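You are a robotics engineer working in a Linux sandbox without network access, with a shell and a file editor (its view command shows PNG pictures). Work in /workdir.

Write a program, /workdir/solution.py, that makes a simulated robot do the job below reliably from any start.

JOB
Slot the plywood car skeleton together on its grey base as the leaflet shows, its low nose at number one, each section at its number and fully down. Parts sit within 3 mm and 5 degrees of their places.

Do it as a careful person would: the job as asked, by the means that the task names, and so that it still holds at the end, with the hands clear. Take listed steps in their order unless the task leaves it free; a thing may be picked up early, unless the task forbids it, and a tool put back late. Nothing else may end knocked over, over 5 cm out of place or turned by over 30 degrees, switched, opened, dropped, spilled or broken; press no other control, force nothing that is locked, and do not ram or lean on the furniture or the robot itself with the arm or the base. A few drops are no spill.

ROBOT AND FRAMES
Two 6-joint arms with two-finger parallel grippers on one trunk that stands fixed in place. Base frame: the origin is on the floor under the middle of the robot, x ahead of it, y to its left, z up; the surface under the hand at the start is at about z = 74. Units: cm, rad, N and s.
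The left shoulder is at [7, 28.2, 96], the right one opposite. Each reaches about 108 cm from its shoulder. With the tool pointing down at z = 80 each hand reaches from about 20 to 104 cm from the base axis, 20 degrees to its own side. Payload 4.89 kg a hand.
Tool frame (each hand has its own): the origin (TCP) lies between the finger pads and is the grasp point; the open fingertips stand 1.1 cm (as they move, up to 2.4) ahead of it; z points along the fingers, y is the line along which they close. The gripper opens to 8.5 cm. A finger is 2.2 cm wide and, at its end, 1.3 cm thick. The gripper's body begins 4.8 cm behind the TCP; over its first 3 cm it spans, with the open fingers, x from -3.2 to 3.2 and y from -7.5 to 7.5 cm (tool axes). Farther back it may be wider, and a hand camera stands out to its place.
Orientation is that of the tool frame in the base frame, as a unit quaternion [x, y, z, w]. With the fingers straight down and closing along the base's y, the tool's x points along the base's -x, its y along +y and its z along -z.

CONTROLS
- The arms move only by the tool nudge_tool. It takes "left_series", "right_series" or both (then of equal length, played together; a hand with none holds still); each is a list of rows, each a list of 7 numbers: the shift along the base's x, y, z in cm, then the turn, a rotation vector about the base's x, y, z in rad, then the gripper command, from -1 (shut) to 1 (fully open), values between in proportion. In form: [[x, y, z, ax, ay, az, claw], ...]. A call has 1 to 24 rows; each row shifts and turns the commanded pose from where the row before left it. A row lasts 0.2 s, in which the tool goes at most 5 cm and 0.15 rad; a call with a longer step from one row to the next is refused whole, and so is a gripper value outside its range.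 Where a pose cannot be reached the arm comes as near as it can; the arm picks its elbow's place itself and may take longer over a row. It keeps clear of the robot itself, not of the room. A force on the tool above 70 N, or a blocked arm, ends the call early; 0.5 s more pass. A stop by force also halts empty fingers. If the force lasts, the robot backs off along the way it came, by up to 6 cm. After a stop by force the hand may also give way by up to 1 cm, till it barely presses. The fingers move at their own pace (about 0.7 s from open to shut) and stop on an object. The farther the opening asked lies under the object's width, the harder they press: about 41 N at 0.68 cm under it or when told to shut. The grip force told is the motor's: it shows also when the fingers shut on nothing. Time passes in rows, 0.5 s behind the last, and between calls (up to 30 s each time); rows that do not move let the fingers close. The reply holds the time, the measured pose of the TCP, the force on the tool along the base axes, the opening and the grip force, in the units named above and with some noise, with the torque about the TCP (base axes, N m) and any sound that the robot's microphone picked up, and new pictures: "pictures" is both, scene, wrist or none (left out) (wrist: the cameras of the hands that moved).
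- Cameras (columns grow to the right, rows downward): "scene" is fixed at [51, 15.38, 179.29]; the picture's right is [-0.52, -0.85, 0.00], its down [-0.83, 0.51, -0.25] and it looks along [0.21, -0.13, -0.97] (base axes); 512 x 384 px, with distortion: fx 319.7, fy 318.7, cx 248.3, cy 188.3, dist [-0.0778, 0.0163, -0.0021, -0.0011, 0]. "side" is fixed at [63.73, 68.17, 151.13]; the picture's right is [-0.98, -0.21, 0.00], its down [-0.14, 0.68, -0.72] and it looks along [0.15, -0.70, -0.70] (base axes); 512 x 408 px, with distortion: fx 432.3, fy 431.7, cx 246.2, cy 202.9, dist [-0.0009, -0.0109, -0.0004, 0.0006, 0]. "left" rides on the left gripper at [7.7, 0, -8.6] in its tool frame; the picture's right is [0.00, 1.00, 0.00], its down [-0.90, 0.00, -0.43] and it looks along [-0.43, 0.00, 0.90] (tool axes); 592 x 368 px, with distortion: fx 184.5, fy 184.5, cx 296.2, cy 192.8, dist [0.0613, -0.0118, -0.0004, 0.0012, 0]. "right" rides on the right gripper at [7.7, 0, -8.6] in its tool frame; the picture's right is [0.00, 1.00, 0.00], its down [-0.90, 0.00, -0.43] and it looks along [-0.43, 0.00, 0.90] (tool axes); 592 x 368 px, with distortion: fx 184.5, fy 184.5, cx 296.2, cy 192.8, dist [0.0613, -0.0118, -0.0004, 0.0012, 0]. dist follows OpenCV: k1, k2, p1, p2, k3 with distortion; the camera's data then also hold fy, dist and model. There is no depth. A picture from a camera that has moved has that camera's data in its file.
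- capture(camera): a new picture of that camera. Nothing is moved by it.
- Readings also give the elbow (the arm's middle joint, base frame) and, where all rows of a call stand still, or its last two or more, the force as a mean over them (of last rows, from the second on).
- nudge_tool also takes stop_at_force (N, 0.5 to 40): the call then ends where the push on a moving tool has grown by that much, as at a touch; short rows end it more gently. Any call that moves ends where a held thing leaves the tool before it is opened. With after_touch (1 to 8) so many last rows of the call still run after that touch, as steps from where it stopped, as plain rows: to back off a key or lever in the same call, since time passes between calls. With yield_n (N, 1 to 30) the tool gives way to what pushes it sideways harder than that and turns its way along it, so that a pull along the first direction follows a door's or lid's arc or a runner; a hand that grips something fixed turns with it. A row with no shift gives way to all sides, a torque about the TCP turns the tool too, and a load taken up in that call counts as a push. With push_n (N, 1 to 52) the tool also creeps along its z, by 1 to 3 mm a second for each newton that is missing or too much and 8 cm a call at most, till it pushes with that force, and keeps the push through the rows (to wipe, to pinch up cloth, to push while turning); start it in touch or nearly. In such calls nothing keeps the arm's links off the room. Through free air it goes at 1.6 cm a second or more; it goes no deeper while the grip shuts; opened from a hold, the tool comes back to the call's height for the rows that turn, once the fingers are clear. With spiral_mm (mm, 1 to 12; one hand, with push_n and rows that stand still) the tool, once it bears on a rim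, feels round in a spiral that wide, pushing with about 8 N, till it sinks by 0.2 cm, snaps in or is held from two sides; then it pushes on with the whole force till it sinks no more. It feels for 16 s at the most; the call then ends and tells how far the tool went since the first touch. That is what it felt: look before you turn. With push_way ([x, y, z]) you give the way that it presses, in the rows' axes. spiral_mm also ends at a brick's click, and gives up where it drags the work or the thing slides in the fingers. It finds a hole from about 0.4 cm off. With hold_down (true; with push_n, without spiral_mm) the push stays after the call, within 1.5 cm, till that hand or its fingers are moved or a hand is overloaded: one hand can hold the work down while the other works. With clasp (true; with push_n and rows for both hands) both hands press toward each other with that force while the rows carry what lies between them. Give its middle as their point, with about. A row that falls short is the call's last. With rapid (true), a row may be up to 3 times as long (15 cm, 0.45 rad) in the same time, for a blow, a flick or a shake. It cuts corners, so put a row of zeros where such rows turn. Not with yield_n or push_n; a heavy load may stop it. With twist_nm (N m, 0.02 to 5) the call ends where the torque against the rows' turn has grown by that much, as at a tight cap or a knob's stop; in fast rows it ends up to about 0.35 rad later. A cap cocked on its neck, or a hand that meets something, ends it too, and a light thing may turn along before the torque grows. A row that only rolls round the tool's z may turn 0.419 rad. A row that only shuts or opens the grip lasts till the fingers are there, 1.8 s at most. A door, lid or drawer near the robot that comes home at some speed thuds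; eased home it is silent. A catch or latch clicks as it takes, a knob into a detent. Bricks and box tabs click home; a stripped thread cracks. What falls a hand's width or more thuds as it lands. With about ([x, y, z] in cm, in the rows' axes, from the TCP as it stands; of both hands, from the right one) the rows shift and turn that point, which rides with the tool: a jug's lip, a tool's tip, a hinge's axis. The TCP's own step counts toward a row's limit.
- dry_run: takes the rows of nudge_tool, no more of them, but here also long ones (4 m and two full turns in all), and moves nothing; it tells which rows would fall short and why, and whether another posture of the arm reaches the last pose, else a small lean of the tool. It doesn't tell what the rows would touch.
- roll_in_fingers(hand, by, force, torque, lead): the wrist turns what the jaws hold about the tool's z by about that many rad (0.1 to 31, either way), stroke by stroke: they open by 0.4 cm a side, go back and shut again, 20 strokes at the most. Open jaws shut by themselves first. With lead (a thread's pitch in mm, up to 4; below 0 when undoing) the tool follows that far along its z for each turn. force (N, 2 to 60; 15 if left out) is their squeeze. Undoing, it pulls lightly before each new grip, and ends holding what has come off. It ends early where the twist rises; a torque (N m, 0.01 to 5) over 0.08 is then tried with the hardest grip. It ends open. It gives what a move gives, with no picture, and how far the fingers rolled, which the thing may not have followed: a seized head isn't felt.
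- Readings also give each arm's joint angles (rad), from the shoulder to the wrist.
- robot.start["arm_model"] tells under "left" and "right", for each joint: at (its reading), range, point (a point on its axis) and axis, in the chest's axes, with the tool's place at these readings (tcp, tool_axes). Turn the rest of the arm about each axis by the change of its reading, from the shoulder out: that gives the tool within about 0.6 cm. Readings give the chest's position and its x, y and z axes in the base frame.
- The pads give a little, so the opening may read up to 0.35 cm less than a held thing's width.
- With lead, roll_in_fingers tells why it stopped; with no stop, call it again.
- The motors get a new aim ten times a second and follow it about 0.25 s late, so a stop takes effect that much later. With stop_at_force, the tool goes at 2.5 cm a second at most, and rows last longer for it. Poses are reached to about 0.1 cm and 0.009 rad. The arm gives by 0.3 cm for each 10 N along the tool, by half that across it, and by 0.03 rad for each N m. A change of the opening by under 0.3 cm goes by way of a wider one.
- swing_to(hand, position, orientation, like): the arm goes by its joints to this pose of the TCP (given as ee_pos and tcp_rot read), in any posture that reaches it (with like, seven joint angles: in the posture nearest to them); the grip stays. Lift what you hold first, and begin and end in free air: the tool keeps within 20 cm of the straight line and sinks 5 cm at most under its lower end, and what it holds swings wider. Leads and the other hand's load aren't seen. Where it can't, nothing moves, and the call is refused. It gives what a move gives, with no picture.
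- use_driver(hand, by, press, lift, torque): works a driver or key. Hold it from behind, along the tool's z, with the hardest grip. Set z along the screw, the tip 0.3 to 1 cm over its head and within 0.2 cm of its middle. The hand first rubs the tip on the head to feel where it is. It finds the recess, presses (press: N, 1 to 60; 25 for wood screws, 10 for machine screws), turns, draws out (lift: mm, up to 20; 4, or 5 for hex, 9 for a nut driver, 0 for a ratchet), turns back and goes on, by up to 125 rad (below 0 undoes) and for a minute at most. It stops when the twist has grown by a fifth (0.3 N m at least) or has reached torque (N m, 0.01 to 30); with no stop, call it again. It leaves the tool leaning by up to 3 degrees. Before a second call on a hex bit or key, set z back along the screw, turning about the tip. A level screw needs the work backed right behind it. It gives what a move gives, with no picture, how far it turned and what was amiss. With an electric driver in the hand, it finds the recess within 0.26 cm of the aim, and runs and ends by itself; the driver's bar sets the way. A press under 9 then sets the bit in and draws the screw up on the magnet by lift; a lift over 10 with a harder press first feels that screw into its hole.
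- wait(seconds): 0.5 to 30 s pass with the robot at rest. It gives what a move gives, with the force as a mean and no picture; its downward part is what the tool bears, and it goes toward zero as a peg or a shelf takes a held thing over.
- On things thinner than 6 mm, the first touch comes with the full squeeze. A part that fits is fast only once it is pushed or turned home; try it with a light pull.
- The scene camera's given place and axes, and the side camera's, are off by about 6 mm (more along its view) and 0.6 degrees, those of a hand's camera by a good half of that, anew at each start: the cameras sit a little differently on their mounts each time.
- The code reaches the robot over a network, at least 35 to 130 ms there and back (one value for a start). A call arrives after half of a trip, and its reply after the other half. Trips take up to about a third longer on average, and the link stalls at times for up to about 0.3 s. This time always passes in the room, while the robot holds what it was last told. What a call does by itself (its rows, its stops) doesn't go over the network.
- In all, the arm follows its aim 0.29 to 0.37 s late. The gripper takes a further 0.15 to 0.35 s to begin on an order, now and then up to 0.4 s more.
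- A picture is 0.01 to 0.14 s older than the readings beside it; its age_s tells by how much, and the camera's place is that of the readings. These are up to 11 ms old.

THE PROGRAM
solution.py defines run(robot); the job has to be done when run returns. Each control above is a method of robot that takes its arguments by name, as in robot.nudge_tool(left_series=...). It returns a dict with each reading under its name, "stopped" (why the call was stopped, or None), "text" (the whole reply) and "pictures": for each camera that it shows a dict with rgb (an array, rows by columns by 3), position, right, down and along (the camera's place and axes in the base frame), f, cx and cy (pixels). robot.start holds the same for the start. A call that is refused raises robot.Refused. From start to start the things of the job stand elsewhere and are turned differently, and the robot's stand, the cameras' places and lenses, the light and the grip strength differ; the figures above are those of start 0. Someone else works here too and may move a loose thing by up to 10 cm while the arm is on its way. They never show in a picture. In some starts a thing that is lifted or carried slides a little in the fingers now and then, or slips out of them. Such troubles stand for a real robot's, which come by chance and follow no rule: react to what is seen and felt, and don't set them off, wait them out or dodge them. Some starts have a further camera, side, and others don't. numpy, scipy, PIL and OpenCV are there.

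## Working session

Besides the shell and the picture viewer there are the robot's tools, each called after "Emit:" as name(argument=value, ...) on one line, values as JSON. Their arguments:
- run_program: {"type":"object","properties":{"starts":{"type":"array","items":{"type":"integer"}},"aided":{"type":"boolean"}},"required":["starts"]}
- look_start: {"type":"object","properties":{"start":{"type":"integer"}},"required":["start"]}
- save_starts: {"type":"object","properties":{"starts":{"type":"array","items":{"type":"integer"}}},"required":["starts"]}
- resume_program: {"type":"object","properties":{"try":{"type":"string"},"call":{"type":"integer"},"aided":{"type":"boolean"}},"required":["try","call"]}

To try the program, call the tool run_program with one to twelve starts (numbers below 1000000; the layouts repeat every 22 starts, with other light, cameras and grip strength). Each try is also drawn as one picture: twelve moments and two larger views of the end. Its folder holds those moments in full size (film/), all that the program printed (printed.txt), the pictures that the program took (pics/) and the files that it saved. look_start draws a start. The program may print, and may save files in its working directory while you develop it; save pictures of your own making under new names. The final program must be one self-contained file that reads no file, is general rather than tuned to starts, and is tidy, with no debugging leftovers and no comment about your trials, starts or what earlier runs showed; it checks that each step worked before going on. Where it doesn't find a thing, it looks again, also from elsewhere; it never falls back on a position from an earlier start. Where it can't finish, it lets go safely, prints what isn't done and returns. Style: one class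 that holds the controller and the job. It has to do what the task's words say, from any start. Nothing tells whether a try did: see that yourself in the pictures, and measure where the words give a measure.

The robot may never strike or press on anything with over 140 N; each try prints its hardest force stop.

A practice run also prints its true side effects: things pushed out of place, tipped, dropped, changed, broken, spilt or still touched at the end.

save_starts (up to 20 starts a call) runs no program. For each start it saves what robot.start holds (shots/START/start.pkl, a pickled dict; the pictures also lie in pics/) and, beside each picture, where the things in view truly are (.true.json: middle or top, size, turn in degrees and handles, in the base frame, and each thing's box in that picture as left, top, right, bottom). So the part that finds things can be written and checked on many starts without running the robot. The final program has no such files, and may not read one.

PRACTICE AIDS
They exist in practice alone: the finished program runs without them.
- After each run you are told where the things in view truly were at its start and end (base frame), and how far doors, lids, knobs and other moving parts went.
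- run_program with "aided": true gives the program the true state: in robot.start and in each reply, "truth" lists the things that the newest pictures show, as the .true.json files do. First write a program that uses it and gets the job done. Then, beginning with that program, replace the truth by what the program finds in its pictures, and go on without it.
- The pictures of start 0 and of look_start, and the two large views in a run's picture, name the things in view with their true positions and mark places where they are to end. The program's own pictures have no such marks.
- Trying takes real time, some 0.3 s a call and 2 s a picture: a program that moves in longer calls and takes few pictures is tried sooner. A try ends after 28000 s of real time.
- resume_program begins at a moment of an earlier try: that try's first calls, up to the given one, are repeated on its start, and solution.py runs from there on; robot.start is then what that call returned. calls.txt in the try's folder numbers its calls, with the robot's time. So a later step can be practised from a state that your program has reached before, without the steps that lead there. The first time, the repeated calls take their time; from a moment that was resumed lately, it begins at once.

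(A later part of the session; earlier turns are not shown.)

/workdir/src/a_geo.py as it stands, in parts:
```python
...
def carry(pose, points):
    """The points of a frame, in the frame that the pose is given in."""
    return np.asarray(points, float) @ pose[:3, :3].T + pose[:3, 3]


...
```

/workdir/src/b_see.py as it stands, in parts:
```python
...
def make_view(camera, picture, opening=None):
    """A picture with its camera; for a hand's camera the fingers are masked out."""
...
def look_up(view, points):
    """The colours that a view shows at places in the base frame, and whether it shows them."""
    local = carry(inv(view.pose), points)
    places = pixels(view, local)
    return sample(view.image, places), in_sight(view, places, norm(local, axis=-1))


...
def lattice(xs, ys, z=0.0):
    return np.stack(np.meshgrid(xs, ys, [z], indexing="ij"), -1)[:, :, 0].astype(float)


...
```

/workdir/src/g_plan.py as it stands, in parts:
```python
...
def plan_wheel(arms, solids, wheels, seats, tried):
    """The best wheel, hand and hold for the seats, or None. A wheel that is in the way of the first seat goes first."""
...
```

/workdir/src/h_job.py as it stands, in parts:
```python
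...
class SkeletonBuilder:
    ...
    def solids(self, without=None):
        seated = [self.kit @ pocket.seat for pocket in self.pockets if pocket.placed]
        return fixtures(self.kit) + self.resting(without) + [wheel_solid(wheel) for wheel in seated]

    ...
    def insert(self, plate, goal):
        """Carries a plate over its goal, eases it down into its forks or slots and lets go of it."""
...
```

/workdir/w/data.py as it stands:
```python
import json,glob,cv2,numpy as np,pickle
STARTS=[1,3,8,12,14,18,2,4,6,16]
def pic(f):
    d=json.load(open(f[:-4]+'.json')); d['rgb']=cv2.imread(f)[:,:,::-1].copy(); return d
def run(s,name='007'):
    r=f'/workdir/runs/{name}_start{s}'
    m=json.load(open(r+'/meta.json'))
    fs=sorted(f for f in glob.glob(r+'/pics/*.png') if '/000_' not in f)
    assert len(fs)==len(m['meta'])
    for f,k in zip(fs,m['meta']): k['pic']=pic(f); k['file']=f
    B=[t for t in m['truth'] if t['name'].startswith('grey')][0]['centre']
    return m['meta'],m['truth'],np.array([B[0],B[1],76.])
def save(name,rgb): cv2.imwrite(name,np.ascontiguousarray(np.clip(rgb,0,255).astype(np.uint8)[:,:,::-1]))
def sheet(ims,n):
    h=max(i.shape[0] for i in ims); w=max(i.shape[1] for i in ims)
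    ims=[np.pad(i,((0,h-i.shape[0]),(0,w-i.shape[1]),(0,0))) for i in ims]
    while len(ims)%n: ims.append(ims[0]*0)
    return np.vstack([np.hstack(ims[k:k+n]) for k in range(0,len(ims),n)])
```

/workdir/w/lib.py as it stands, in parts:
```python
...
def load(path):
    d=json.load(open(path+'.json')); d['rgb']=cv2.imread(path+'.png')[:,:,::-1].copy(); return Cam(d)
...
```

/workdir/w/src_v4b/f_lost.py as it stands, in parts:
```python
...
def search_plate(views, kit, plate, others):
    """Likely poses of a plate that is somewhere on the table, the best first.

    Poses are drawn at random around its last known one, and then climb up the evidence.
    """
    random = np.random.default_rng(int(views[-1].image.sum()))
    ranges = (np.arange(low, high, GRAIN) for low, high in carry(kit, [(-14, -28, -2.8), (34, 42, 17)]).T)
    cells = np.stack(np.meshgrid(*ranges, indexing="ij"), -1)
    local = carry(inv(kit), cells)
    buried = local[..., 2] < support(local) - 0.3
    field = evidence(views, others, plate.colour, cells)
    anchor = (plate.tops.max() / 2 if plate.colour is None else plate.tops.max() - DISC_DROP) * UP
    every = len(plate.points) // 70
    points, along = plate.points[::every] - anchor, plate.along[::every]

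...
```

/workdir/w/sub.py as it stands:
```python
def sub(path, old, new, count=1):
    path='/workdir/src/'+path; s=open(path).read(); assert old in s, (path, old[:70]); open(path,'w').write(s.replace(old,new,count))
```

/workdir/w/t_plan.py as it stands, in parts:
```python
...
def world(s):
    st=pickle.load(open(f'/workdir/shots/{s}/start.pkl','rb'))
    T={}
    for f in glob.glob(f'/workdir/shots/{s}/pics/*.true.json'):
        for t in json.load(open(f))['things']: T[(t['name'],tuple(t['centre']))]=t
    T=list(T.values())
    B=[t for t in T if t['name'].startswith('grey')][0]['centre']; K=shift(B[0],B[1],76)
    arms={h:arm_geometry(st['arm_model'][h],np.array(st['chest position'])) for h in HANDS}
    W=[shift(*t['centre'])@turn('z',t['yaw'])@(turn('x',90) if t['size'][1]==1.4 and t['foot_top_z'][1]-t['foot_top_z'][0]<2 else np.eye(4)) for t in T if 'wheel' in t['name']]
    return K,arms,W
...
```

```bash
cd /workdir && sed -n 1,330p src/h_job.py
```

```text
# ------------------------------------------------------------------- the job

SAFE_LEVEL, HEADROOM = 13.8, 2.0
MOST_SETBACKS, MOST_STEPS = 12, 100
STILL = np.zeros(6)

# A lookout is the place of a hand's camera in the kit frame, with the tool's yaw and pitch.
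BASE_LOOKOUTS = {hand: [((-2, 26 * side, 22), -90 * side, 40), ((-3, 11 * side, 24), -90 * side, 0), ((-8, 6 * side, 22), 0, 0),
                        ((-4, -5 * side, 23), 90 * side, 0), ((-22, 0, 18), 0, 40)] for hand, side in SIDE.items()}
CAR_LOOKOUTS = [lookout for side in (1, -1) for lookout in (
    ((-20, 9 * side, 20), 0, 35), ((6, 10 * side, 27), 0, 0), ((19, 19 * side, 23), -130 * side, 0))]
RACK_LOOKOUTS = [((7, 42, 22), -90, 15), ((-6, 29, 26), 0, 10)]
WHEEL_LOOKOUTS = [((-4, 0, 23), 0, 40), ((-8, -28, 30), 0, 5), ((6, -26, 28), 0, 20), ((8, -48, 28), 90, 20)]
SPARE_LOOKOUTS = RACK_LOOKOUTS + [((18, 22, 28), 0, 10), ((18, -8, 28), 0, 10)]
# The yaw, elevation and pitch from which a lost plate is looked for, at first and after that.
BEARINGS = ([(-105, 55, 30), (-55, 50, 35), (0, 85, 0), (0, 48, 37), (55, 50, 35), (105, 55, 30)],
            [(-150, 68, 0), (-80, 38, 45), (80, 38, 45), (150, 68, 0)])


class SkeletonBuilder:
    """Drives both arms and builds the car. A step that goes wrong raises RuntimeError and is tried anew."""

    def __init__(self, robot):
        self.robot, self.readings = robot, robot.start
        chest = np.array(robot.start["chest position"])
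        self.arms = {hand: arm_geometry(robot.start["arm_model"][hand], chest) for hand in HANDS}
        self.gapes, self.loads = dict.fromkeys(HANDS, FULL_OPENING), dict.fromkeys(HANDS)
        self.kit, self.mounts = shift(75, 0, BASE_TOP), {}
        self.profiles = [make_profile("the far side profile", 1), make_profile("the near side profile", -1)]
        self.sections = [make_section(number) for number in range(1, len(SECTIONS) + 1)]
        self.pockets = [SimpleNamespace(name=f"the {'far' if x > CAR_X else 'near'} {'front' if y > 0 else 'rear'} wheel",
                                        seat=shift(x, y, RADIUS) @ LENGTHWISE, placed=False, setbacks=[])
                        for x, y in POCKETS]
        self.loose_wheels, self.tried_grips, self.in_doubt = [], [], False

    # moving

    def pose(self, hand):
        pose = shift(*self.readings[hand + "_ee_pos"])
        pose[:3, :3] = Rotation.from_quat(self.readings[hand + "_tcp_rot"]).as_matrix()
        return pose

    def opening(self, hand):
        return self.readings[hand + "_opening"]

    def holder(self):
        """The hand that holds something, if any."""
        return next((hand for hand in HANDS if self.loads[hand]), None)

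    def shut_on_nothing(self, hand):
        return self.opening(hand) < self.gapes[hand] + 0.15

    def check_loads(self):
        for hand, load in self.loads.items():
            if load and self.shut_on_nothing(hand):
                load.pose, self.loads[hand] = self.pose(hand) @ load.held, None
                raise RuntimeError("it slipped out of the fingers")

    def play(self, hand, steps, **guard):
        """Runs steps (a shift and a turn each) and tells whether they ended at a touch."""
        claw = 2 * self.gapes[hand] / FULL_OPENING - 1
        rows = [np.append(np.round(step, 4), claw).tolist() for step in steps]
        for start in range(0, len(rows), 24):
            self.readings = self.robot.nudge_tool(**{hand + "_series": rows[start:start + 24]}, **guard)
            stopped = self.readings["stopped"]
            if stopped and "as much as was asked" not in stopped:
                self.readings = self.robot.wait(seconds=1.5)
                self.check_loads()
                raise RuntimeError(stopped)
            self.check_loads()
            if stopped:
                return True
        return False

    def follow(self, hand, poses, **guard):
        """Takes a hand through poses, and tells whether that ended at a touch."""
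        return any(self.play(hand, steps_through([self.pose(hand)] + poses[start:start + 22]) + [STILL], **guard)
                   for start in range(0, len(poses), 22))

    def slide(self, hand, way, pace=1.0, **guard):
        """Shifts a hand without turning it, and tells whether that ended at a touch."""
        count = int(norm(way) / pace) + 1
        return self.play(hand, [np.append(np.divide(way, count), np.zeros(3))] * count, **guard)

    def set_fingers(self, hand, gape):
        if gape != self.gapes[hand]:
            self.gapes[hand] = gape
            self.play(hand, [STILL])

    def raised(self, hand, pose, headroom=HEADROOM):
        """The pose lifted until an empty hand clears everything on the table, and a loaded one what lies under it."""
        arm, load = self.arms[hand], self.loads[hand]
        for _ in range(2):
            if load:
                cloud = np.r_[arm_cloud(arm, pose, self.opening(hand)), outline_cloud(load, pose @ load.held)]
                lift = headroom + max(overlap(solid, cloud) for solid in self.surroundings(load))
            else:
                cloud = arm_cloud(arm, pose, self.gapes[hand])
                lift = self.kit[2, 3] + SAFE_LEVEL - np.min(cloud[:, 2] - cloud[:, 3])
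            pose = within_reach(arm, shift(z=max(lift, 0.0)) @ pose)
        return pose

    def travel(self, hand, target, gape=FULL_OPENING):
        """Takes an empty hand up, and over everything on the table to a pose at or above the target."""
        arm, start = self.arms[hand], self.pose(hand)
        top = self.raised(hand, start)
        way = climb(arm, start, start[2, 3], top[2, 3])
        if gape != self.gapes[hand]:
            if top[2, 3] > start[2, 3] + 0.5:
                self.follow(hand, way)
            way, self.gapes[hand] = [], gape
        way += [self.raised(hand, pose) for pose in between(arm, top, self.raised(hand, target), 4.5, 0.14)]
        self.follow(hand, way)

    def haul(self, hand, goal):
        """Carries a load gently to its goal or over it, no higher than it must; after a touch it goes on higher up."""
        for headroom in (HEADROOM, HEADROOM + 5):
            arm, start = self.arms[hand], self.pose(hand)
            course = dogleg(arm, start, self.loads[hand].held, goal, self.kit[:3, 1])
            needed = maximum_filter1d([self.raised(hand, pose, headroom)[2, 3] for pose in course], 9)
            heights = np.minimum(np.maximum.accumulate(needed), np.maximum.accumulate(needed[::-1])[::-1])
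            course, heights = course[:-1:2] + course[-1:], [start[2, 3], *heights[:-1:2], heights[-1]]
            way = [step for leg in zip(course, heights, heights[1:]) for step in climb(arm, *leg)]
            if not self.follow(hand, way, stop_at_force=5):
                return
            self.in_doubt = True
            touched = np.argmin(norm(way - self.pose(hand), axis=(1, 2)))
            self.follow(hand, [way[max(touched - 1, 0)]])
        raise RuntimeError("it met something on its way")

    def park(self, hand):
        if norm(self.pose(hand) - parked(hand)) > 1.0 and not self.loads[hand]:
            self.travel(hand, parked(hand))

    def make_room(self, hand, poses):
        """Parks the other hand unless it is well clear of the poses on its own side."""
        ends = (0, 0, 0), (0, 0, -24)
        idle = np.max(SIDE[hand] * carry(self.pose(OTHER[hand]), ends)[:, 1])
        if min(np.min(SIDE[hand] * carry(pose, ends)[:, 1]) for pose in poses) < idle + 13:
            self.park(OTHER[hand])

    def settle(self, hand, target, point, tolerance=0.07):
        """Brings the hand to a pose nearby, minding most where a point of the tool frame ends."""
        for _ in range(3):
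            if norm(rotvec(target @ inv(self.pose(hand)))) < 0.011:
                break
            self.follow(hand, between(self.arms[hand], self.pose(hand), target, 1.0, 0.05))
        for _ in range(4):
            miss = carry(target, point) - carry(self.pose(hand), point)
            if norm(miss[:2]) < tolerance and abs(miss[2]) < 0.2 + tolerance or self.slide(hand, miss, stop_at_force=5):
                break

    def lower(self, hand, target, point, stride=8.0, pace=0.5, way=UP):
        """Goes down to a pose in stages, the last against a way, until it is there or touches; returns the height left."""
        height = carry(self.pose(hand), point)[2] - carry(target, point)[2]
        for left in [*np.arange(STANDOFF, height - 0.8, stride)[::-1], 0.0]:
            stage = within_reach(self.arms[hand], shift(*left * UP + min(left, STANDOFF) * (way - UP)) @ target)
            if self.slide(hand, carry(stage, point) - carry(self.pose(hand), point), pace, stop_at_force=5):
                break
            if left == STANDOFF and not self.loads[hand]:
                self.settle(hand, stage, point, 0.17)
        return carry(self.pose(hand), point)[2] - carry(target, point)[2]

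    def feel_down(self, hand, goal, height):
        """Eases a load down to a height over its goal, giving way to what it meets; returns the height left."""
        point, way = self.loads[hand].held[:3, 3], np.zeros(3)
        for _ in range(12):
            left = carry(self.pose(hand), point)[2] - goal[2, 3] - height
            if left < 0.06:
                break
            way[2] = -min(0.3, left)
            self.play(hand, [np.append(way, np.zeros(3)), STILL, STILL])
            force = np.array(self.readings[hand + "_mean force"])
            torque = 100 * np.array(self.readings[hand + "_ft_torque"]) - np.cross(self.pose(hand)[:3, :3] @ point, force)
            tipping = torque @ goal[:3, 1]
            way = np.clip(0.04 * np.sign(force) * np.maximum(np.abs(force) - 0.4, 0), -0.12, 0.12)
            way += 0.1 * np.sign(tipping) * (abs(tipping) > 25) * goal[:3, 0]
            if force[2] > 10:
                break
            if abs(tipping) > 45:
                self.slide(hand, way * (1, 1, 0) + 0.3 * UP)
                way = np.zeros(3)
        return carry(self.pose(hand), point)[2] - goal[2, 3] - height

    def shut_on(self, hand, thing, target, hold):
        """Shuts the fingers at a target; if they close on about the hold's width, the thing becomes the hand's load."""
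        self.set_fingers(hand, max(0.9 * hold.width - 0.5, 0.0))
        if not self.shut_on_nothing(hand) and self.opening(hand) < hold.gape - 0.35:
            thing.held = shift(*(inv(self.pose(hand)) @ target)[:3, 3] * (1, 0, 1)) @ inv(hold.grip)
            self.loads[hand] = thing
        return self.loads[hand] is thing

    def lift(self, hand, target, hold):
        """Lifts what was gripped at a target till it hangs square between the pads, or lowers it again; tells which."""
        for _ in range(3):
            if self.slide(hand, STANDOFF * UP, 0.5, stop_at_force=15):
                break
            if self.opening(hand) < hold.width + 0.2:
                return True
        self.lower(hand, target, (0, 0, 0))
        return False

    def grasp(self, hand, thing, target, hold, way=UP):
        """Lowers the open fingers over a thing, shuts them on it and lifts it a little."""
        thing.origin = thing.pose
        if self.lower(hand, target, (0, 0, fingertips(hold.width)), way=way) > 0.4:
            trouble = "the fingers met something on their way down"
        elif not self.shut_on(hand, thing, target, hold):
            trouble = "the fingers did not close on it"
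        elif not self.lift(hand, target, hold):
            trouble = "it did not come free"
        else:
            return
        self.release(hand, hold.gape, STANDOFF * way)
        raise RuntimeError(trouble)

    def release(self, hand, gape, way):
        self.loads[hand] = None
        self.set_fingers(hand, min(gape, FULL_OPENING))
        self.slide(hand, way, 1.5)

    def put_back(self):
        """Sets what a hand still holds down where it came from."""
        if hand := self.holder():
            load = self.loads[hand]
            target, point = load.origin @ inv(load.held), load.held[:3, 3]
            self.park(OTHER[hand])
            self.haul(hand, load.origin)
            self.settle(hand, self.raised(hand, target), point)
            self.lower(hand, target, point)
            self.release(hand, self.opening(hand) + LETTING_GO, STANDOFF * way_out(target))

    # looking

    def look(self, camera):
        picture = self.robot.capture(camera=camera)["pictures"][camera]
        view = make_view(camera, picture, self.opening(camera) if camera in HANDS else None)
        view.pose = view.pose @ self.mounts.get(camera, np.eye(4))
        return view

    def look_from(self, hand, lookouts):
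        views = []
        for lookout in lookouts:
            self.park(OTHER[hand])
            self.travel(hand, self.kit @ tool_pose(*lookout))
            views.append(self.look(hand))
        return views

    def look_around(self, lookouts):
        """Views from the lookouts, each taken by the hand that reaches it best."""
        def viewer(lookout):
            return max(HANDS, key=lambda hand: posture(self.arms[hand], self.kit @ tool_pose(*lookout))[0])

        hands = sorted(HANDS, key=lambda hand: -norm(self.pose(hand) - parked(hand)))
        return [view for hand in hands for view in self.look_from(hand, [each for each in lookouts if viewer(each) == hand])]

    def resting(self, without=None):
        return [plate for plate in self.profiles + self.sections if plate.resting and plate is not without]

    def screened(self, views, without=None):
        """The views, knowing what the plates at rest cover in them."""
        return [veiled(view, self.resting(without)) for view in views]

    def solids(self, without=None):
        seated = [self.kit @ pocket.seat for pocket in self.pockets if pocket.placed]
        return fixtures(self.kit) + self.resting(without) + [wheel_solid(wheel) for wheel in seated]

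    def surroundings(self, without=None):
        return self.solids(without) + [wheel_solid(wheel) for wheel in self.loose_wheels]

    def find_base(self):
        """Finds the base, and with its help how each camera truly sits; returns the views taken."""
        def overviews():
            yield self.look("scene")
            for each in HANDS:
                yield from self.look_from(each, [((-15, 10 * SIDE[each], 45), 0, 0)])

        for hand in HANDS:
            self.park(hand)
        for overview in overviews():
            score, kit = match_base(overview, self.kit, 45, range(0, 360, 5), 0.6)
            if score > 0.6:
                break
        else:
            raise RuntimeError("the base was not found")
        self.kit = kit
        left = self.look_from("left", BASE_LOOKOUTS["left"][::-1] + RACK_LOOKOUTS)
        right = self.look_from("right", BASE_LOOKOUTS["right"] + WHEEL_LOOKOUTS)
        rough = match_base(left[2], self.kit, 4, range(-4, 5), 0.2)[1]
        kit, mounts, shares = calibrate(left[:5] + right[:5], rough)
        if np.median(shares) < 0.6:
            raise RuntimeError("the base could not be measured")
        self.kit, self.mounts = kit, mounts
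        return [altered(view, pose=view.pose @ mounts[view.camera]) for view in left + right]

    def follow_base(self, views):
        """Measures the base anew, since its board slides on the table when it is pushed."""
        views = self.screened(views)
        kit, sure = fit_base(views, self.kit)
        if not sure:
            matches = [match_base(view, self.kit, 12, range(-30, 31, 3), 0.3) for view in views]
            kit, sure = fit_base(views, max(matches, key=first)[1])
        if sure:
            for plate in self.resting():
                plate.pose = kit @ inv(self.kit) @ plate.pose
            self.kit = kit

    def find_wheels(self, views):
        """Finds the seated and the loose wheels; returns how many are accounted for.

        A wheel that was seen seated counts as gone only if its pocket looks empty and a loose one too many shows.
        """
        views, emptied = self.screened(views), []
        for pocket in self.pockets:
            pose, share = fit_wheel(views, self.kit @ pocket.seat, 0.6, 0.3, 0.02)
            if share > 0.43 and is_seated(pose, self.kit @ pocket.seat):
                pocket.placed = True
            elif pocket.placed:
                emptied.append((share, pocket))
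        seated = [self.kit @ pocket.seat for pocket in self.pockets if pocket.placed]
        guesses = self.loose_wheels + spot_wheels(views, self.kit) + [hub for view in views for hub in spot_hubs(view, self.kit)]
        wheels = []
        for pose, share in sorted((fit_wheel(views, guess, 1.0, 0.5, 0.08) for guess in guesses), key=lambda fit: -fit[1]):
            fresh = all(norm((pose - other)[:3, 3]) > 1.2 for other in seated + wheels)
            if share > 0.52 and fresh and could_rest(inv(self.kit) @ pose):
                wheels.append(pose @ turn("y", np.degrees(np.arctan2(pose[2, 0], pose[2, 2]))))
        for _, pocket in sorted(emptied, key=first)[:max(len(seated + wheels) - len(self.pockets), 0)]:
            pocket.placed = False
```

```bash
cd /workdir && sed -n 331,600p src/h_job.py; cat src/z_dev.py; cat src/zz_drops.txt
```

```text
        empty = sum(not pocket.placed for pocket in self.pockets)
        self.loose_wheels = wheels[:empty]
        return len(self.pockets) - empty + len(self.loose_wheels)

    def find_plate(self, plate):
        """Looks from all round for a plate that is not where it was thought to be."""
        spot = np.clip(carry(inv(self.kit), plate.pose[:3, 3]), (-5, -25, 0), (24, 33, 0))
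        views = []
        for bearings, enough in zip(BEARINGS, (0.72, 0.62)):
            views += self.look_around([(carry(turn("z", yaw) @ turn("y", rise), (-31, 0, 0)) + spot, yaw, pitch)
                                       for yaw, rise, pitch in bearings])
            self.follow_base(views)
            if self.check_plate(plate, views):
                return
            score, pose = locate_plate(self.screened(views), self.kit, plate, self.resting())
            if score > enough:
                plate.pose, plate.resting = pose, True
                return
        raise RuntimeError("it was not found")

    def check_plate(self, plate, views):
        """Tells whether a plate shows at its place in the car, fully down."""
        goal = self.kit @ plate.seats[0]
        plate.placed = plate.resting = sits_at(self.screened(views, plate), plate, goal)
        plate.pose = goal if plate.placed else plate.pose
        return plate.placed

    def survey(self):
        views = self.find_base()
        holders = [[shift(x, 0, BOARD) @ turn("z", yaw) for yaw in (90, -90)] for x in PROFILE_HOLDERS]
        holders += [[shift(x, y, BOARD) @ LENGTHWISE for x, y in SECTION_HOLDERS]] * len(self.sections)
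        matches = [(*match_crest(views if plate.colour is None else views[5:7], plate, self.kit @ places), plate)
                   for plate, places in zip(self.profiles + self.sections, holders)]
        for score, pose, plate in sorted(matches, key=first, reverse=True):
            plate.pose, plate.home = pose, inv(self.kit) @ pose
            plate.resting = score > 0.18 and all(norm((pose - other.pose)[:3, 3]) > 2.0 for other in self.resting(plate))
        self.find_wheels(views)

    def inspect(self):
        """Checks what has been built so far, and finds the wheels that are still loose."""
        wheels_in = all(pocket.placed for pocket in self.pockets)
        views = self.look_around(CAR_LOOKOUTS + ([] if wheels_in else WHEEL_LOOKOUTS[1:]))
        self.follow_base(views)
        for profile in self.profiles:
            if profile.placed and not self.sections[0].placed:
                self.check_plate(profile, views)
        if self.find_wheels(views) < len(self.pockets):
            self.find_wheels(views + self.look_around(SPARE_LOOKOUTS + (WHEEL_LOOKOUTS[1:] if wheels_in else [])))
        self.in_doubt = False

    # plates

    def take_plate(self, plate, goals):
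        """Grips a plate and lifts it; returns the goal that suits the grip, or None."""
        plan = plan_plate(self.arms, self.surroundings(plate), plate, goals, self.tried_grips)
        plate.resting = False
        if plan is None:
            raise RuntimeError("the fingers cannot get at it")
        hand, pick = plan.hand, plate.pose @ plan.pick
        standoff = shift(*STANDOFF * way_out(pick))
        self.tried_grips.append(pick)
        self.make_room(hand, [pick, parked(OTHER[hand]) if plan.goal is None else plan.goal @ plan.grip])
        self.travel(hand, standoff @ pick, plan.gape)
        if plate.pose[2, 2] > 0.99:
            pose, shares = fit_standing([self.look(hand)], plate, plate.pose)
            if shares[0] < 0.5:
                raise RuntimeError("it was not where it had been")
            plate.pose, pick = pose, pose @ plan.pick
        self.settle(hand, self.raised(hand, standoff @ pick), (0, 0, fingertips(plan.width)), 0.4)
        self.grasp(hand, plate, pick, plan, way_out(pick))
        return plan.goal

    def hand_over(self, plate, goals):
        """Passes a plate to the other hand, which takes it so that it can be set in; returns the goal for that."""
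        giver = self.holder()
        taker = OTHER[giver]
        plan = plan_handover(self.arms, self.surroundings(plate), plate, goals, giver, self.opening(giver))
        if plan is None:
            raise RuntimeError("it cannot be set in as it is held")
        self.park(taker)
        self.haul(giver, plan.pose)
        self.travel(taker, plan.pose @ plan.grip @ shift(z=-PASSING_STANDOFF), plan.gape)
        pose = self.pose(giver) @ plate.held
        for advance, slack in ((0.0, 1.5), (4.0, 0.6)):
            pose, shares = fit_plate([self.look(hand) for hand in HANDS], plate, pose, slack)
            target = pose @ plan.grip
            self.settle(taker, target @ shift(z=-4.0), (0, 0, fingertips(plan.width)), 0.2)
            if shares.max() < 0.45 or self.slide(taker, advance * target[:3, 2], 0.5, stop_at_force=5):
                break
        else:
            if self.shut_on(taker, plate, target, plan):
                self.release(giver, self.opening(giver) + LETTING_GO, -PASSING_STANDOFF * self.pose(giver)[:3, 2])
                self.park(giver)
                plate.origin = self.kit @ plate.home
                return plan.goal
        self.release(taker, plan.gape, -PASSING_STANDOFF * self.pose(taker)[:3, 2])
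        raise RuntimeError("the other hand could not take it")

    def watch_plate(self, hand, plate, searches):
        """Measures with the other hand's camera how a plate sits in a hand."""
        view = self.look(OTHER[hand])
        for search in searches:
            pose, shares = fit_facing(view, plate, self.pose(hand) @ plate.held, search)
            if shares[0] > 0.45:
                plate.held = inv(self.pose(hand)) @ pose
                return
        raise RuntimeError("it could not be seen in the hand")

    def insert(self, plate, goal):
        """Carries a plate over its goal, eases it down into its forks or slots and lets go of it."""
        hand, seat = self.holder(), inv(self.kit) @ goal
        x, y, z = seat[:3, 3]
        if plate.colour is None:
            aside = min(SIDE[hand] * inv(plate.held)[0, 3], 0.0)
            lookout, mouth = ((x - 27, SIDE[hand] * aside, 20), 0, 50), FORK_HEIGHT
        else:
            lookout = (x, y - 28 * SIDE[hand], 20), 90 * SIDE[hand], 50
            mouth = np.interp(y - 0.55 * np.sign(y + 1), self.profiles[0].xs, self.profiles[0].tops) - z
        self.haul(hand, goal)
        self.travel(OTHER[hand], self.kit @ tool_pose(*lookout))
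        if self.in_doubt:
            self.follow_base([self.look(OTHER[hand])])
        goal = self.kit @ seat
        entry = shift(z=mouth + 0.5) @ goal
        self.watch_plate(hand, plate, (2.0, 4.0))
        self.settle(hand, self.raised(hand, goal @ inv(plate.held)), plate.held[:3, 3], 0.4)
        if self.lower(hand, entry @ inv(plate.held), plate.held[:3, 3]) > 0.4:
            raise RuntimeError("it met something on its way down")
        self.watch_plate(hand, plate, (0.8,))
        self.settle(hand, entry @ inv(plate.held), plate.held[:3, 3])
        if plate.colour is None:
            if self.feel_down(hand, goal, 1.2) > 0.2:
                raise RuntimeError("it did not pass the stops")
            plate.held = inv(self.pose(hand)) @ shift(z=carry(self.pose(hand), plate.held[:3, 3])[2] - goal[2, 3]) @ goal
        for _ in range(3):
            left = self.lower(hand, goal @ inv(plate.held), plate.held[:3, 3], 3.0, 0.4)
            if left < 0.2 or plate.colour is None or self.feel_down(hand, goal, max(left - 1.0, 0.0)) > 0.3:
                break
        if left > 1.8:
            raise RuntimeError("it did not go down")
        plate.pose = goal
        self.release(hand, PLY_GAPE, 3.0 * UP)

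    def place_plate(self, plate):
        hand, goals = self.holder(), list(self.kit @ plate.seats)
        if hand:
            goal = plan_insertion(self.arms[hand], self.surroundings(plate), plate, goals, inv(plate.held))[1]
        else:
            goal = self.take_plate(plate, goals)
        self.insert(plate, self.hand_over(plate, goals) if goal is None else goal)
        if not self.check_plate(plate, [self.look(hand) for hand in HANDS]):
            raise RuntimeError("it does not sit in its place")

    # wheels

    def sight_wheel(self, hand, wheel, slack):
        pose, share = fit_wheel(self.screened([self.look(hand)]), wheel, slack, 0.03, 0.01)
        if share < 0.5:
            raise RuntimeError("it was not where it had been")
        return pose

    def take_wheel(self, seats):
        plan = plan_wheel(self.arms, self.solids(), self.loose_wheels, seats, self.tried_grips)
        if plan is None:
            raise RuntimeError("no wheel was found within reach")
        hand, grip, hub = plan.hand, plan.grip, inv(plan.grip)[:3, 3]
        self.tried_grips.append(plan.frame @ grip)
        self.make_room(hand, [frame @ grip for frame in (plan.frame, *seats)])
        self.travel(hand, plan.frame @ grip, plan.gape)
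        wheel = self.sight_wheel(hand, plan.frame, 1.0)
        self.settle(hand, self.raised(hand, wheel @ grip), hub, 0.6)
        if self.slide(hand, carry(shift(z=5) @ wheel @ grip, hub) - carry(self.pose(hand), hub), 0.5, stop_at_force=5):
            raise RuntimeError("the fingers met something on their way down")
        wheel = self.sight_wheel(hand, wheel, 0.6)
        self.settle(hand, shift(z=5) @ wheel @ grip, hub, 0.25)
        self.grasp(hand, SimpleNamespace(pose=wheel, points=WHEEL_RIM), wheel @ grip, plan)
        self.loose_wheels = [other for other in self.loose_wheels if other is not plan.wheel]

    def watch_wheel(self, hand):
        """Measures with its own camera how a wheel sits in a hand."""
        wheel, share = fit_wheel(self.screened([self.look(hand)]), self.pose(hand) @ self.loads[hand].held, 0.8, 0.5, 0.15)
        if share > 0.7:
            self.loads[hand].held = inv(self.pose(hand)) @ wheel

    def place_wheel(self, pocket):
        """Carries a wheel round the car to a pocket, or to the relay if it cannot be set in as it is held."""
        seat = self.kit @ pocket.seat
        seats = seat, self.kit @ RELAY
        if not self.holder():
            self.take_wheel(seats)
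        hand = self.holder()
        wheel = self.loads[hand]
        goal = plan_seating(self.arms[hand], self.surroundings(), seats, inv(wheel.held))[1]
        if goal is None:
            raise RuntimeError("it cannot be set in as it is held")
        here = self.pose(hand) @ wheel.held
        beside = carry(inv(self.kit), here[:3, 3])[1] - CROSSING_Y
        if beside > 0 and (abs(goal[0, 3] - here[0, 3]) > 4 or norm(rotvec(goal @ inv(here))) > 0.4):
            self.haul(hand, shift(*-beside * self.kit[:3, 1]) @ here)
        self.haul(hand, goal)
        self.settle(hand, self.raised(hand, goal @ inv(wheel.held)), wheel.held[:3, 3], 0.3)
        if self.lower(hand, shift(z=1.2) @ goal @ inv(wheel.held), wheel.held[:3, 3], 12.0) > 0.4:
            raise RuntimeError("it met something on its way down")
        self.watch_wheel(hand)
        self.settle(hand, shift(z=1.2) @ goal @ inv(wheel.held), wheel.held[:3, 3], 0.1)
        if self.feel_down(hand, goal, 0.0) > 0.25:
            raise RuntimeError("it did not go down")
        self.release(hand, WHEEL_RELEASE, 4.0 * UP)
        pocket.placed = is_seated(self.sight_wheel(hand, goal, 0.6), seat)
        if not pocket.placed:
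            raise RuntimeError("it does not sit in its pocket")

    # the whole

    def attempt(self, step, *arguments):
        """Runs a step; returns what went wrong in it, or None."""
        try:
            step(*arguments)
        except (RuntimeError, self.robot.Refused) as setback:
            self.in_doubt = True
            return str(setback)

    def persist(self, step, *arguments):
        """Runs a step until it works, a few times at the most, and tells whether it did."""
        return any(self.attempt(step, *arguments) is None for _ in range(3))

    def advance(self, stage, part):
        """Does the next thing that a part needs. The car is looked over after a setback, and between the stages."""
        if self.holder() and len(part.setbacks) % 3 == 0:
            self.put_back()
        elif not self.holder() and stage is not self.pockets and not part.resting:
            self.find_plate(part)
        elif not self.holder() and self.in_doubt:
            self.inspect()
        else:
            place = self.place_wheel if stage is self.pockets else self.place_plate
            place(part)
            self.in_doubt = all(each.placed for each in stage)

    def unfinished(self):
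        """The parts that are not in place, each with its stage, in the leaflet's order."""
        return [(stage, part) for stage in (self.profiles, self.pockets, self.sections) for part in stage if not part.placed]

    def assemble(self):
        for _ in range(MOST_STEPS):
            if not self.unfinished():
                return
            stage, part = self.unfinished()[0]
            if setback := self.attempt(self.advance, stage, part):
                part.setbacks.append(setback)
                if len(part.setbacks) == MOST_SETBACKS:
                    return

    def build(self):
        if self.persist(self.survey):
            self.assemble()
        else:
            print("The base was not found.")
        self.persist(self.put_back)
        for hand in HANDS:
            self.persist(self.park, hand)
        for _, part in self.unfinished():
            print(f"Not done: {part.name} is not in place.", *(f"Last try: {last}." for last in part.setbacks[-1:]))


def run(robot):
    SkeletonBuilder(robot).build()


# ---- dev logging
import time as _time, traceback as _tb, json as _json, pickle as _pk
np.set_printoptions(precision=2, suppress=True, linewidth=200)
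_LOG = []; _B = [None]; _N = [0]; _VIEWS = []
def _log(*a):
    _LOG.append(' '.join(str(x) for x in a))
    with open('log.txt', 'a') as f: f.write(_LOG[-1] + '\n')
def _k(P):
    Q = inv(_B[0].kit) @ P
    return f'{Q[:3,3]} x{Q[:3,0].round(2).tolist()} y{Q[:3,1].round(2).tolist()} z{Q[:3,2].round(2).tolist()}'
class _Spy:
    def __init__(s, robot): s.r = robot; s.start = robot.start; s.Refused = robot.Refused
    def __getattr__(s, name):
        f = getattr(s.r, name)
        def g(**k):
            _N[0] += 1
            r = f(**k)
            if name == 'capture':
                _log(f'#{_N[0]} capture {k["camera"]}')
                s.truth = r.get('truth')
                return r
            hs = [h for h in HANDS if h + '_series' in k] or [_B[0].holder() or 'left']
            h = hs[0]; rows = np.array(k.get(h + '_series', [[0] * 7]))
            ex = [l[:170] for l in r['text'].split('\n') if not l.startswith(('left_', 'right_', 'chest', 'time', 'truth')) and 'joints allow' not in l and 'stops so far' not in l]
            o = {a: b for a, b in k.items() if 'series' not in a}
            _log(f'#{_N[0]} t{r["time"]:.0f} {h[0].upper()} n{len(rows)} d{rows[:,:3].sum(0)} r{norm(rows[:,3:6].sum(0)):.3f} g{(rows[-1,6]+1)*4.25:.1f} {o or ""} -> {carry(inv(_B[0].kit), r[h+"_ee_pos"])} F{r.get(h+"_mean force",r[h+"_wrist_force"])} T{r[h+"_ft_torque"]} o{r[h+"_opening"]} {r[h+"_grip_force"]}N', *ex)
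            return r
        return g
_OV = [0]
def _overlay(views, outline, frames, tag):
    for v, fr in list(zip(views, frames))[:3]:
        e = outline(inv(fr)[:3, 3]); p = pixels(v, carry(fr, e[:, 0]))
        if not np.isfinite(p).all(): continue
        H, W = v.image.shape[:2]
        lo = np.clip(p.min(0) - 25, 0, (W - 40, H - 40)).astype(int); hi = np.maximum(np.clip(p.max(0) + 25, 0, (W, H)).astype(int), lo + 40)
        z = max(1, min(5, int(900 / (hi - lo).max())))
        im = cv2.resize(v.image[lo[1]:hi[1], lo[0]:hi[0]].astype(np.uint8), None, fx=z, fy=z, interpolation=cv2.INTER_CUBIC)
        for q in (p - lo + 0.5) * z - 0.5: cv2.circle(im, tuple(int(round(c)) for c in q), 1, (255, 0, 255), -1)
        _OV[0] += 1
        cv2.imwrite(f'ov_{_N[0]:03d}_{_OV[0]}_{tag}.jpg', im[:, :, ::-1])
def _wrapfit(name, outl):
    f = globals()[name]
    def g(views, *a, **k):
        pose, share = f(views, *a, **k)
        vs = views if isinstance(views, list) else [views]
        guess = [x for x in a if isinstance(x, np.ndarray)][0]; d = inv(guess) @ pose
        nm = getattr(a[0], 'name', '')
        if name != 'fit_wheel' or len(vs) == 1 or share > 0.6:
            _log(f'   {name} {nm} share {np.round(1.0 * share, 2)} moved {d[:3,3]} {np.degrees(rotvec(d))}', f'misfit {misfit(a[0], pose, guess):.2f}' if nm else '', 'at', _k(pose) if name != 'fit_base' else '')
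        if len(vs) <= 3 and outl: _overlay(vs, lambda eye: outl(a, eye), [inv(v.pose) @ pose for v in vs], name[4:])
        if name == 'fit_facing':
            kit, sh = fit_pose(_B[0].screened(vs), base_outline, _B[0].kit, (1.0, 1.0, 0, 0, 0, 0.03), (0.8, 0.5, 0.3, 0.2, 0.2)); d = inv(_B[0].kit) @ kit
            _log(f'     base in that view {sh} {d[:2,3]} {np.degrees(rotvec(d))[2]:.2f}')
        return pose, share
    globals()[name] = g
_wrapfit('fit_facing', lambda a, eye: plate_outline(a[0], eye))
_wrapfit('fit_plate', lambda a, eye: plate_outline(a[0], eye))
_wrapfit('fit_standing', lambda a, eye: crest_outline(a[0], eye))
_wrapfit('fit_wheel', lambda a, eye: wheel_outline(eye))
_wrapfit('fit_base', None)
def _wrapplan(name):
    f = globals()[name]
    def g(*a, **k):
        t = _time.process_time(); p = f(*a, **k)
        if name == 'match_crest': _log(f'   match_crest {a[1].name} {p[0]:.2f}')
        elif name == 'locate_plate': _log(f'   {name} {p[0]:.2f} {_k(p[1])} ({_time.process_time()-t:.0f}s)')
        elif p is None: _log(f'   {name} None ({_time.process_time()-t:.0f}s)')
        else: _log(f'   {name} ({_time.process_time()-t:.0f}s)', *[f'{n}={np.round(v,1) if isinstance(v,float) else v}' for n, v in vars(p).items() if not isinstance(v, np.ndarray)], 'grip', p.grip[:3, 3], p.grip[:3, 2])
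        return p
    globals()[name] = g
for _n in ('plan_plate', 'plan_handover', 'plan_wheel', 'locate_plate', 'match_crest'): _wrapplan(_n)
def _wrapstep(name):
    f = getattr(SkeletonBuilder, name)
    def g(self, *a, **k):
        _log('==', name, *[getattr(x, 'name', x) for x in a if not isinstance(x, (list, np.ndarray)) and not callable(x)])
        try: return f(self, *a, **k)
        except Exception as e:
            _log('!!', name, repr(e)[:200]); raise
    setattr(SkeletonBuilder, name, g)
for _n in [n for n in vars(SkeletonBuilder) if n.startswith(('place_', 'find_', 'put_', 'hand_over', 'inspect', 'survey'))]: _wrapstep(_n)
_look = SkeletonBuilder.look
def _looked(self, camera):
    _VIEWS.append((_N[0] + 1, camera, self.opening(camera) if camera in HANDS else None)); return _look(self, camera)
SkeletonBuilder.look = _looked
def run(robot):
    _LOG.clear(); _N[0] = 0; _VIEWS.clear()
    b = _B[0] = SkeletonBuilder(_Spy(robot))
    try: b.build()
    except Exception:
        _log(_tb.format_exc()); print(_tb.format_exc()[-300:])
    finally:
        _log('kit', b.kit[:3, 3], rotvec(b.kit)[2])
        _pk.dump(dict(kit=b.kit, mounts=b.mounts, arms=b.arms, plates=b.profiles + b.sections, pockets=b.pockets, loose=b.loose_wheels, views=_VIEWS), open('state.pkl', 'wb'))
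        open('log.txt', 'w').write('\n'.join(_LOG) + '\n')
        print('calls', _N[0], 'time', b.readings['time'], *[l[3:100].replace('RuntimeError', '') for l in _LOG if l.startswith(('!! place', '!! insp', '!! put', '!! surv', 'DROP'))][:10], sep=' | ')

# ---- dev: practise recovery by opening the fingers on the way
_DROP = {}; _RNG = [None]; _INHAUL = [False]
_haul = SkeletonBuilder.haul; _follow = SkeletonBuilder.follow
def _haul_drop(b, hand, goal):
    name = getattr(b.loads[hand], 'name', None) or [p.name for p in b.pockets if not p.placed][0]
    _INHAUL[0] = name if _DROP.get(name, 0) > 0 else False
    try: _haul(b, hand, goal)
    finally: _INHAUL[0] = False
def _follow_drop(b, hand, poses, **guard):
    if not _INHAUL[0]: return _follow(b, hand, poses, **guard)
    name = _INHAUL[0]; _DROP[name] -= 1
    steps = steps_through([b.pose(hand)] + poses + [poses[-1]] * 3)
    k = _RNG[0].integers(0, len(steps) - 2)
    g = min((b.opening(hand) + 0.6) / 4.25 - 1, 1); c = float(b.gapes[hand] / 4.25 - 1)
    rows = [list(map(float, st)) + [c if i < k else float(g)] for i, st in enumerate(steps[:k + 2])]
    _log('   DROP', name, k, len(steps))
    for f in range(0, len(rows), 24): b.readings = b.robot.nudge_tool(**{hand + '_series': rows[f:f + 24]}, **guard)
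    b.readings = b.robot.wait(seconds=1.0)
    b.play(hand, [STILL] * 6)
    return _follow(b, hand, poses[k + 2:], **guard)
SkeletonBuilder.haul = _haul_drop; SkeletonBuilder.follow = _follow_drop
_unf = SkeletonBuilder.unfinished; _bld = SkeletonBuilder.build
def _build(b):
    rng = _RNG[0] = np.random.default_rng(int(abs(b.readings['left_ee_pos'][0]) * 1000) + _SEED)
    _DROP.clear(); keep = {'A': 2, 'B': 6, 'C': 13}[_MODE[-1]]
    for m, stage in zip('ABC', (b.profiles, b.pockets, b.sections)):
        for p in stage: _DROP[p.name] = int(m in _MODE)
    names = [p.name for p in (b.profiles + b.pockets + b.sections)[:keep]]
    SkeletonBuilder.unfinished = lambda s: [x for x in _unf(s) if x[1].name in names and (len(x[1].setbacks) < 6 or x[0] is s.profiles)]
    _bld(b); b.look('scene')
SkeletonBuilder.build = _build
```

```bash
cd /workdir && ls shots | head -30; ls shots/0 shots/0/pics; python3 - <<'E'
import json,glob
for s in range(0,22):
    fs=glob.glob(f'shots/{s}/pics/*scene*.true.json')+glob.glob(f'shots/{s}/*scene*.true.json')
    if not fs: continue
    t=json.load(open(fs[0]))
    if s==0: print(json.dumps(t)[:2500])
    break
E
```

```text
0
1
10
11
12
13
14
15
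16
17
18
19
2
3
4
5
6
7
8
9
shots/0:
pics
start.pkl

shots/0/pics:
000_left.json
000_left.png
000_left.true.json
000_right.json
000_right.png
000_right.true.json
000_scene.json
000_scene.png
000_scene.true.json
000_side.json
000_side.png
000_side.true.json
{"time_s": 0.0, "things": [{"name": "wooden wheel disc", "centre": [65.5, -23.4, 77.5], "size": [5.4, 1.4, 5.4], "yaw": -131.0, "tilt": 12, "foot_top_z": [74.3, 80.7], "box": [313, 166, 330, 175]}, {"name": "wooden wheel disc", "centre": [75.5, -35.8, 74.7], "size": [5.4, 1.4, 5.4], "yaw": 178.0, "tilt": 90, "foot_top_z": [74.0, 75.4], "box": [324, 126, 340, 141]}, {"name": "wooden wheel disc", "centre": [93.9, -26.0, 77.5], "size": [5.4, 1.4, 5.4], "yaw": 57.0, "tilt": 13, "foot_top_z": [74.3, 80.7], "box": [274, 97, 290, 108]}, {"name": "wooden wheel disc", "centre": [91.1, -35.2, 76.7], "size": [5.4, 1.4, 5.4], "yaw": 86.0, "tilt": 0, "foot_top_z": [74.0, 79.4], "box": [299, 92, 314, 104]}, {"name": "plywood side profile", "centre": [87.1, 0.5, 80.7], "size": [34.0, 0.4, 11.8], "yaw": -90.0, "tilt": 0, "foot_top_z": [74.8, 86.6], "box": [183, 125, 271, 182]}, {"name": "plywood side profile", "centre": [92.6, 0.5, 80.7], "size": [34.0, 0.4, 11.8], "yaw": -90.0, "tilt": 0, "foot_top_z": [74.8, 86.6], "box": [175, 112, 262, 169]}, {"name": "plywood section", "centre": [69.7, 29.5, 77.6], "size": [13.4, 0.4, 5.6], "yaw": -90.0, "tilt": 0, "foot_top_z": [74.8, 80.4], "box": [157, 231, 195, 254]}, {"name": "plywood section", "centre": [79.1, 29.5, 78.1], "size": [14.2, 0.4, 6.6], "yaw": -90.0, "tilt": 0, "foot_top_z": [74.8, 81.4], "box": [141, 205, 182, 229]}, {"name": "plywood section", "centre": [93.2, 29.5, 79.4], "size": [14.4, 0.4, 9.3], "yaw": -90.0, "tilt": 0, "foot_top_z": [74.8, 84.1], "box": [121, 169, 164, 195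]}, {"name": "plywood section", "centre": [83.8, 29.5, 80.1], "size": [14.6, 0.4, 10.6], "yaw": -90.0, "tilt": 0, "foot_top_z": [74.8, 85.4], "box": [134, 192, 177, 219]}, {"name": "plywood section", "centre": [88.5, 29.5, 79.9], "size": [14.4, 0.4, 10.3], "yaw": -90.0, "tilt": 0, "foot_top_z": [74.8, 85.1], "box": [128, 180, 170, 206]}, {"name": "plywood section", "centre": [74.4, 29.5, 79.5], "size": [14.2, 0.4, 9.5], "yaw": -90.0, "tilt": 0, "foot_top_z": [74.8, 84.3], "box": [148, 217, 189, 242]}, {"name": "plywood section", "centre": [65.0, 29.5, 78.7], "size": [13.6, 0.4, 7.8], "yaw": -90.0, "tilt": 0, "foot_top_z": [74.8, 82.6], "box": [163, 243, 203, 268]}, {"name": "grey skeleton base", "centre": [72.0, 0.5, 76.7], "size": [36.4, 18.2, 3.8], "yaw": -90.0, "tilt": 0, "foot_top_z": [74.8, 78.6], "box": [191, 144, 310, 244]}, {"name": "skeleton project board", "centre": [79.1, 4.0, 75.7], "size": [69.0, 34.5, 3.4], "yaw": -90.0, "tilt":
```

```bash
cd /workdir && python3 - <<'E'
import json,glob
import numpy as np
for s in range(0,20):
    t=json.load(open(f'shots/{s}/pics/000_scene.true.json'))
    th=t['things']
    base=[x for x in th if x['name']=='grey skeleton base'][0]
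    b=np.array(base['centre'])
    out=[]
    for x in th:
        if x['name'] in('wooden wheel disc','plywood side profile','plywood section','grey skeleton base','skeleton project board'): continue
        out.append((x['name'],(np.array(x['centre'])-b*(1,1,0)).round(1).tolist(),x['size'],x['yaw']))
    print(s,b[:2],[o for o in out if 'leaf' in o[0] or 'instr' in o[0]] or out)
E
```

```text
0 [72.   0.5] []
1 [77.  -4.5] []
2 [72.   0.5] []
3 [72.  -9.5] []
4 [72.  10.5] []
5 [72.   0.5] []
6 [72.   5.5] []
7 [72.  -4.5] []
8 [72.  -4.5] []
9 [72.   0.5] []
10 [72.   0.5] []
11 [72.  -9.5] []
12 [72.   0.5] []
13 [72.   0.5] []
14 [72.  -9.5] []
15 [72.  -9.5] []
16 [72.   0.5] []
17 [72.  -4.5] []
18 [72.   5.5] []
19 [72.   0.5] []
```

```bash
cd /workdir && cat w/env.py; python3 - <<'E'
import sys; sys.path.insert(0,'w')
from env import *
import pickle,json
ims=[]
for s in range(20):
    st=pickle.load(open(f'shots/{s}/start.pkl','rb'))
    t=json.load(open(f'shots/{s}/pics/000_scene.true.json'))
    b=[x for x in t['things'] if x['name']=='grey skeleton base'][0]['centre']
    v=make_view('scene',st['pictures']['scene'])
    g=lattice(np.arange(65,-20,-0.35),np.arange(55,-50,-0.35),74.0)+(b[0],b[1],0)
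    im=look_up(v,g)[0].astype(np.uint8).copy()
    def px(x,y): return (int((55-y)/0.35),int((65-x)/0.35))
    cv2.rectangle(im,px(31,-16),px(64,38),(255,0,0),1)
    cv2.putText(im,str(s),(3,15),0,0.5,(255,255,0),1)
    ims.append(im)
im=np.vstack([np.hstack(ims[i:i+5]) for i in range(0,20,5)])
cv2.imwrite('w/a.png',im[:,:,::-1]); print(im.shape)
E
```

```text
import sys,glob,time; sys.path.insert(0,'/workdir/w')
from data import *
for _f in sorted(glob.glob('/workdir/src/[a-y]_*.py')): exec(compile(open(_f).read(),_f,'exec'))
np.set_printoptions(precision=3,suppress=True,linewidth=170)
def mv(k):
    c=k['cam']; return make_view(c,k['pic'],k['hands'][c][1] if c in HANDS else None)
from data import run
(972, 1500, 3)
```

View /workdir/w/a.png

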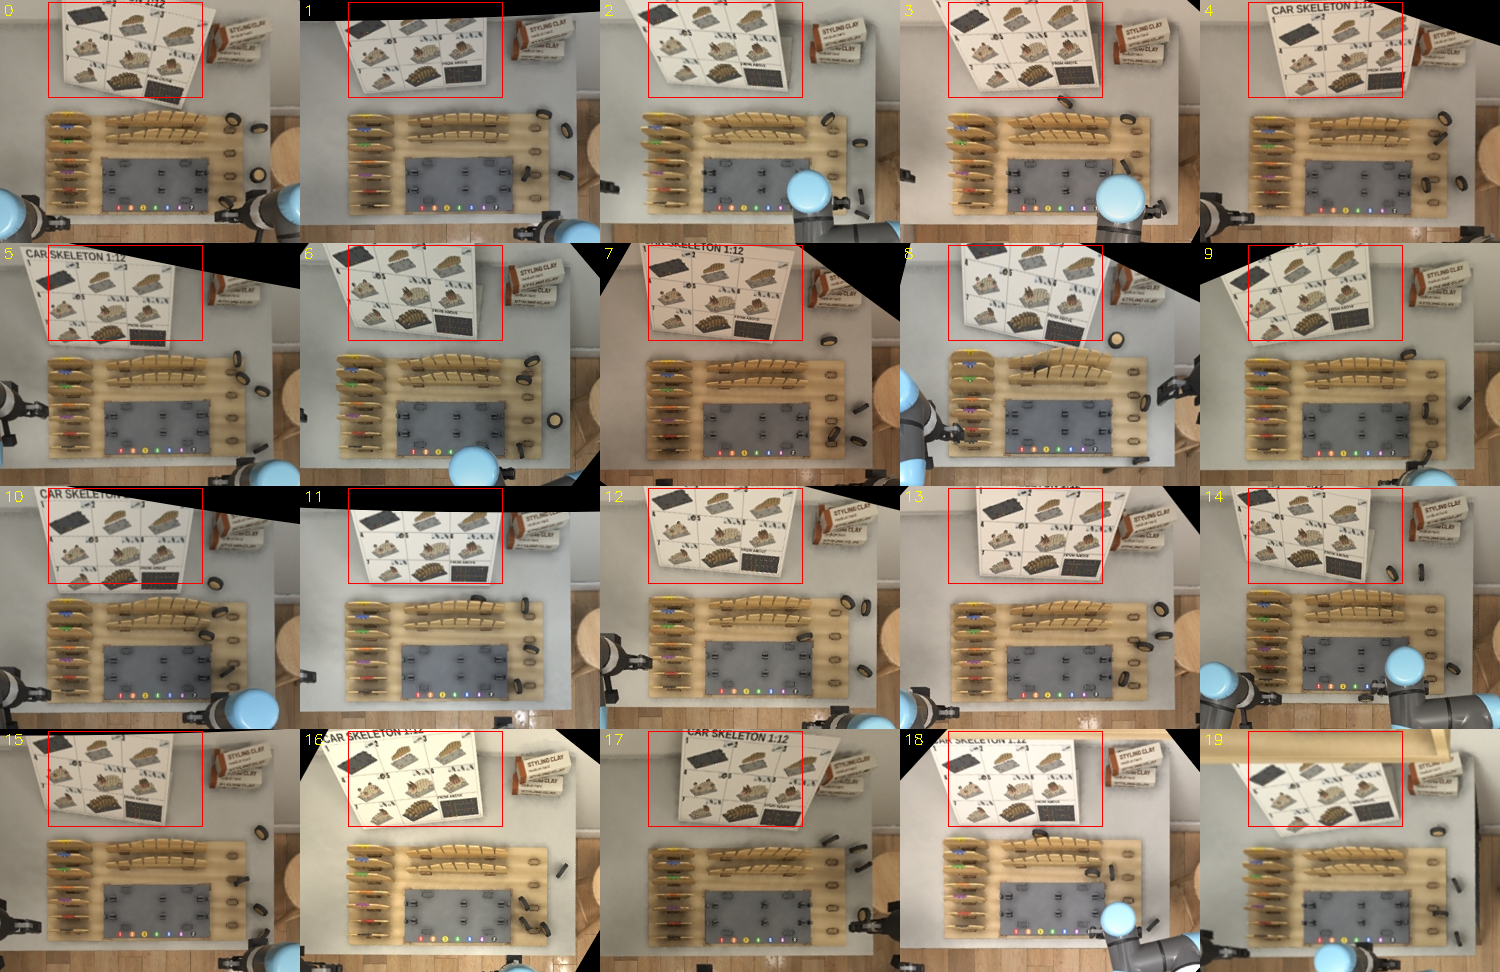

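```bash
cd /workdir && python3 - <<'E'
import sys; sys.path.insert(0,'w')
from sub import sub
sub('h_job.py','''        plan = plan_wheel(self.arms, self.solids(), self.loose_wheels, seats, self.tried_grips)
        if plan is None:
''','''        leaflet, *solids = self.solids()
        plan = (plan_wheel(self.arms, [leaflet] + solids, self.loose_wheels, seats, self.tried_grips)
                or plan_wheel(self.arms, solids, self.loose_wheels, seats, self.tried_grips))
        if plan is None:
''')
sub('f_lost.py','''carry(kit, [(-14, -28, -2.8), (34, 42, 17)]).T)''','''carry(kit, [(-14, -32, -2.8), (34, 50, 17)]).T)''')
E
./mk.sh; cp -r src w/src_v5a
```

```text
1887 solution.py
```

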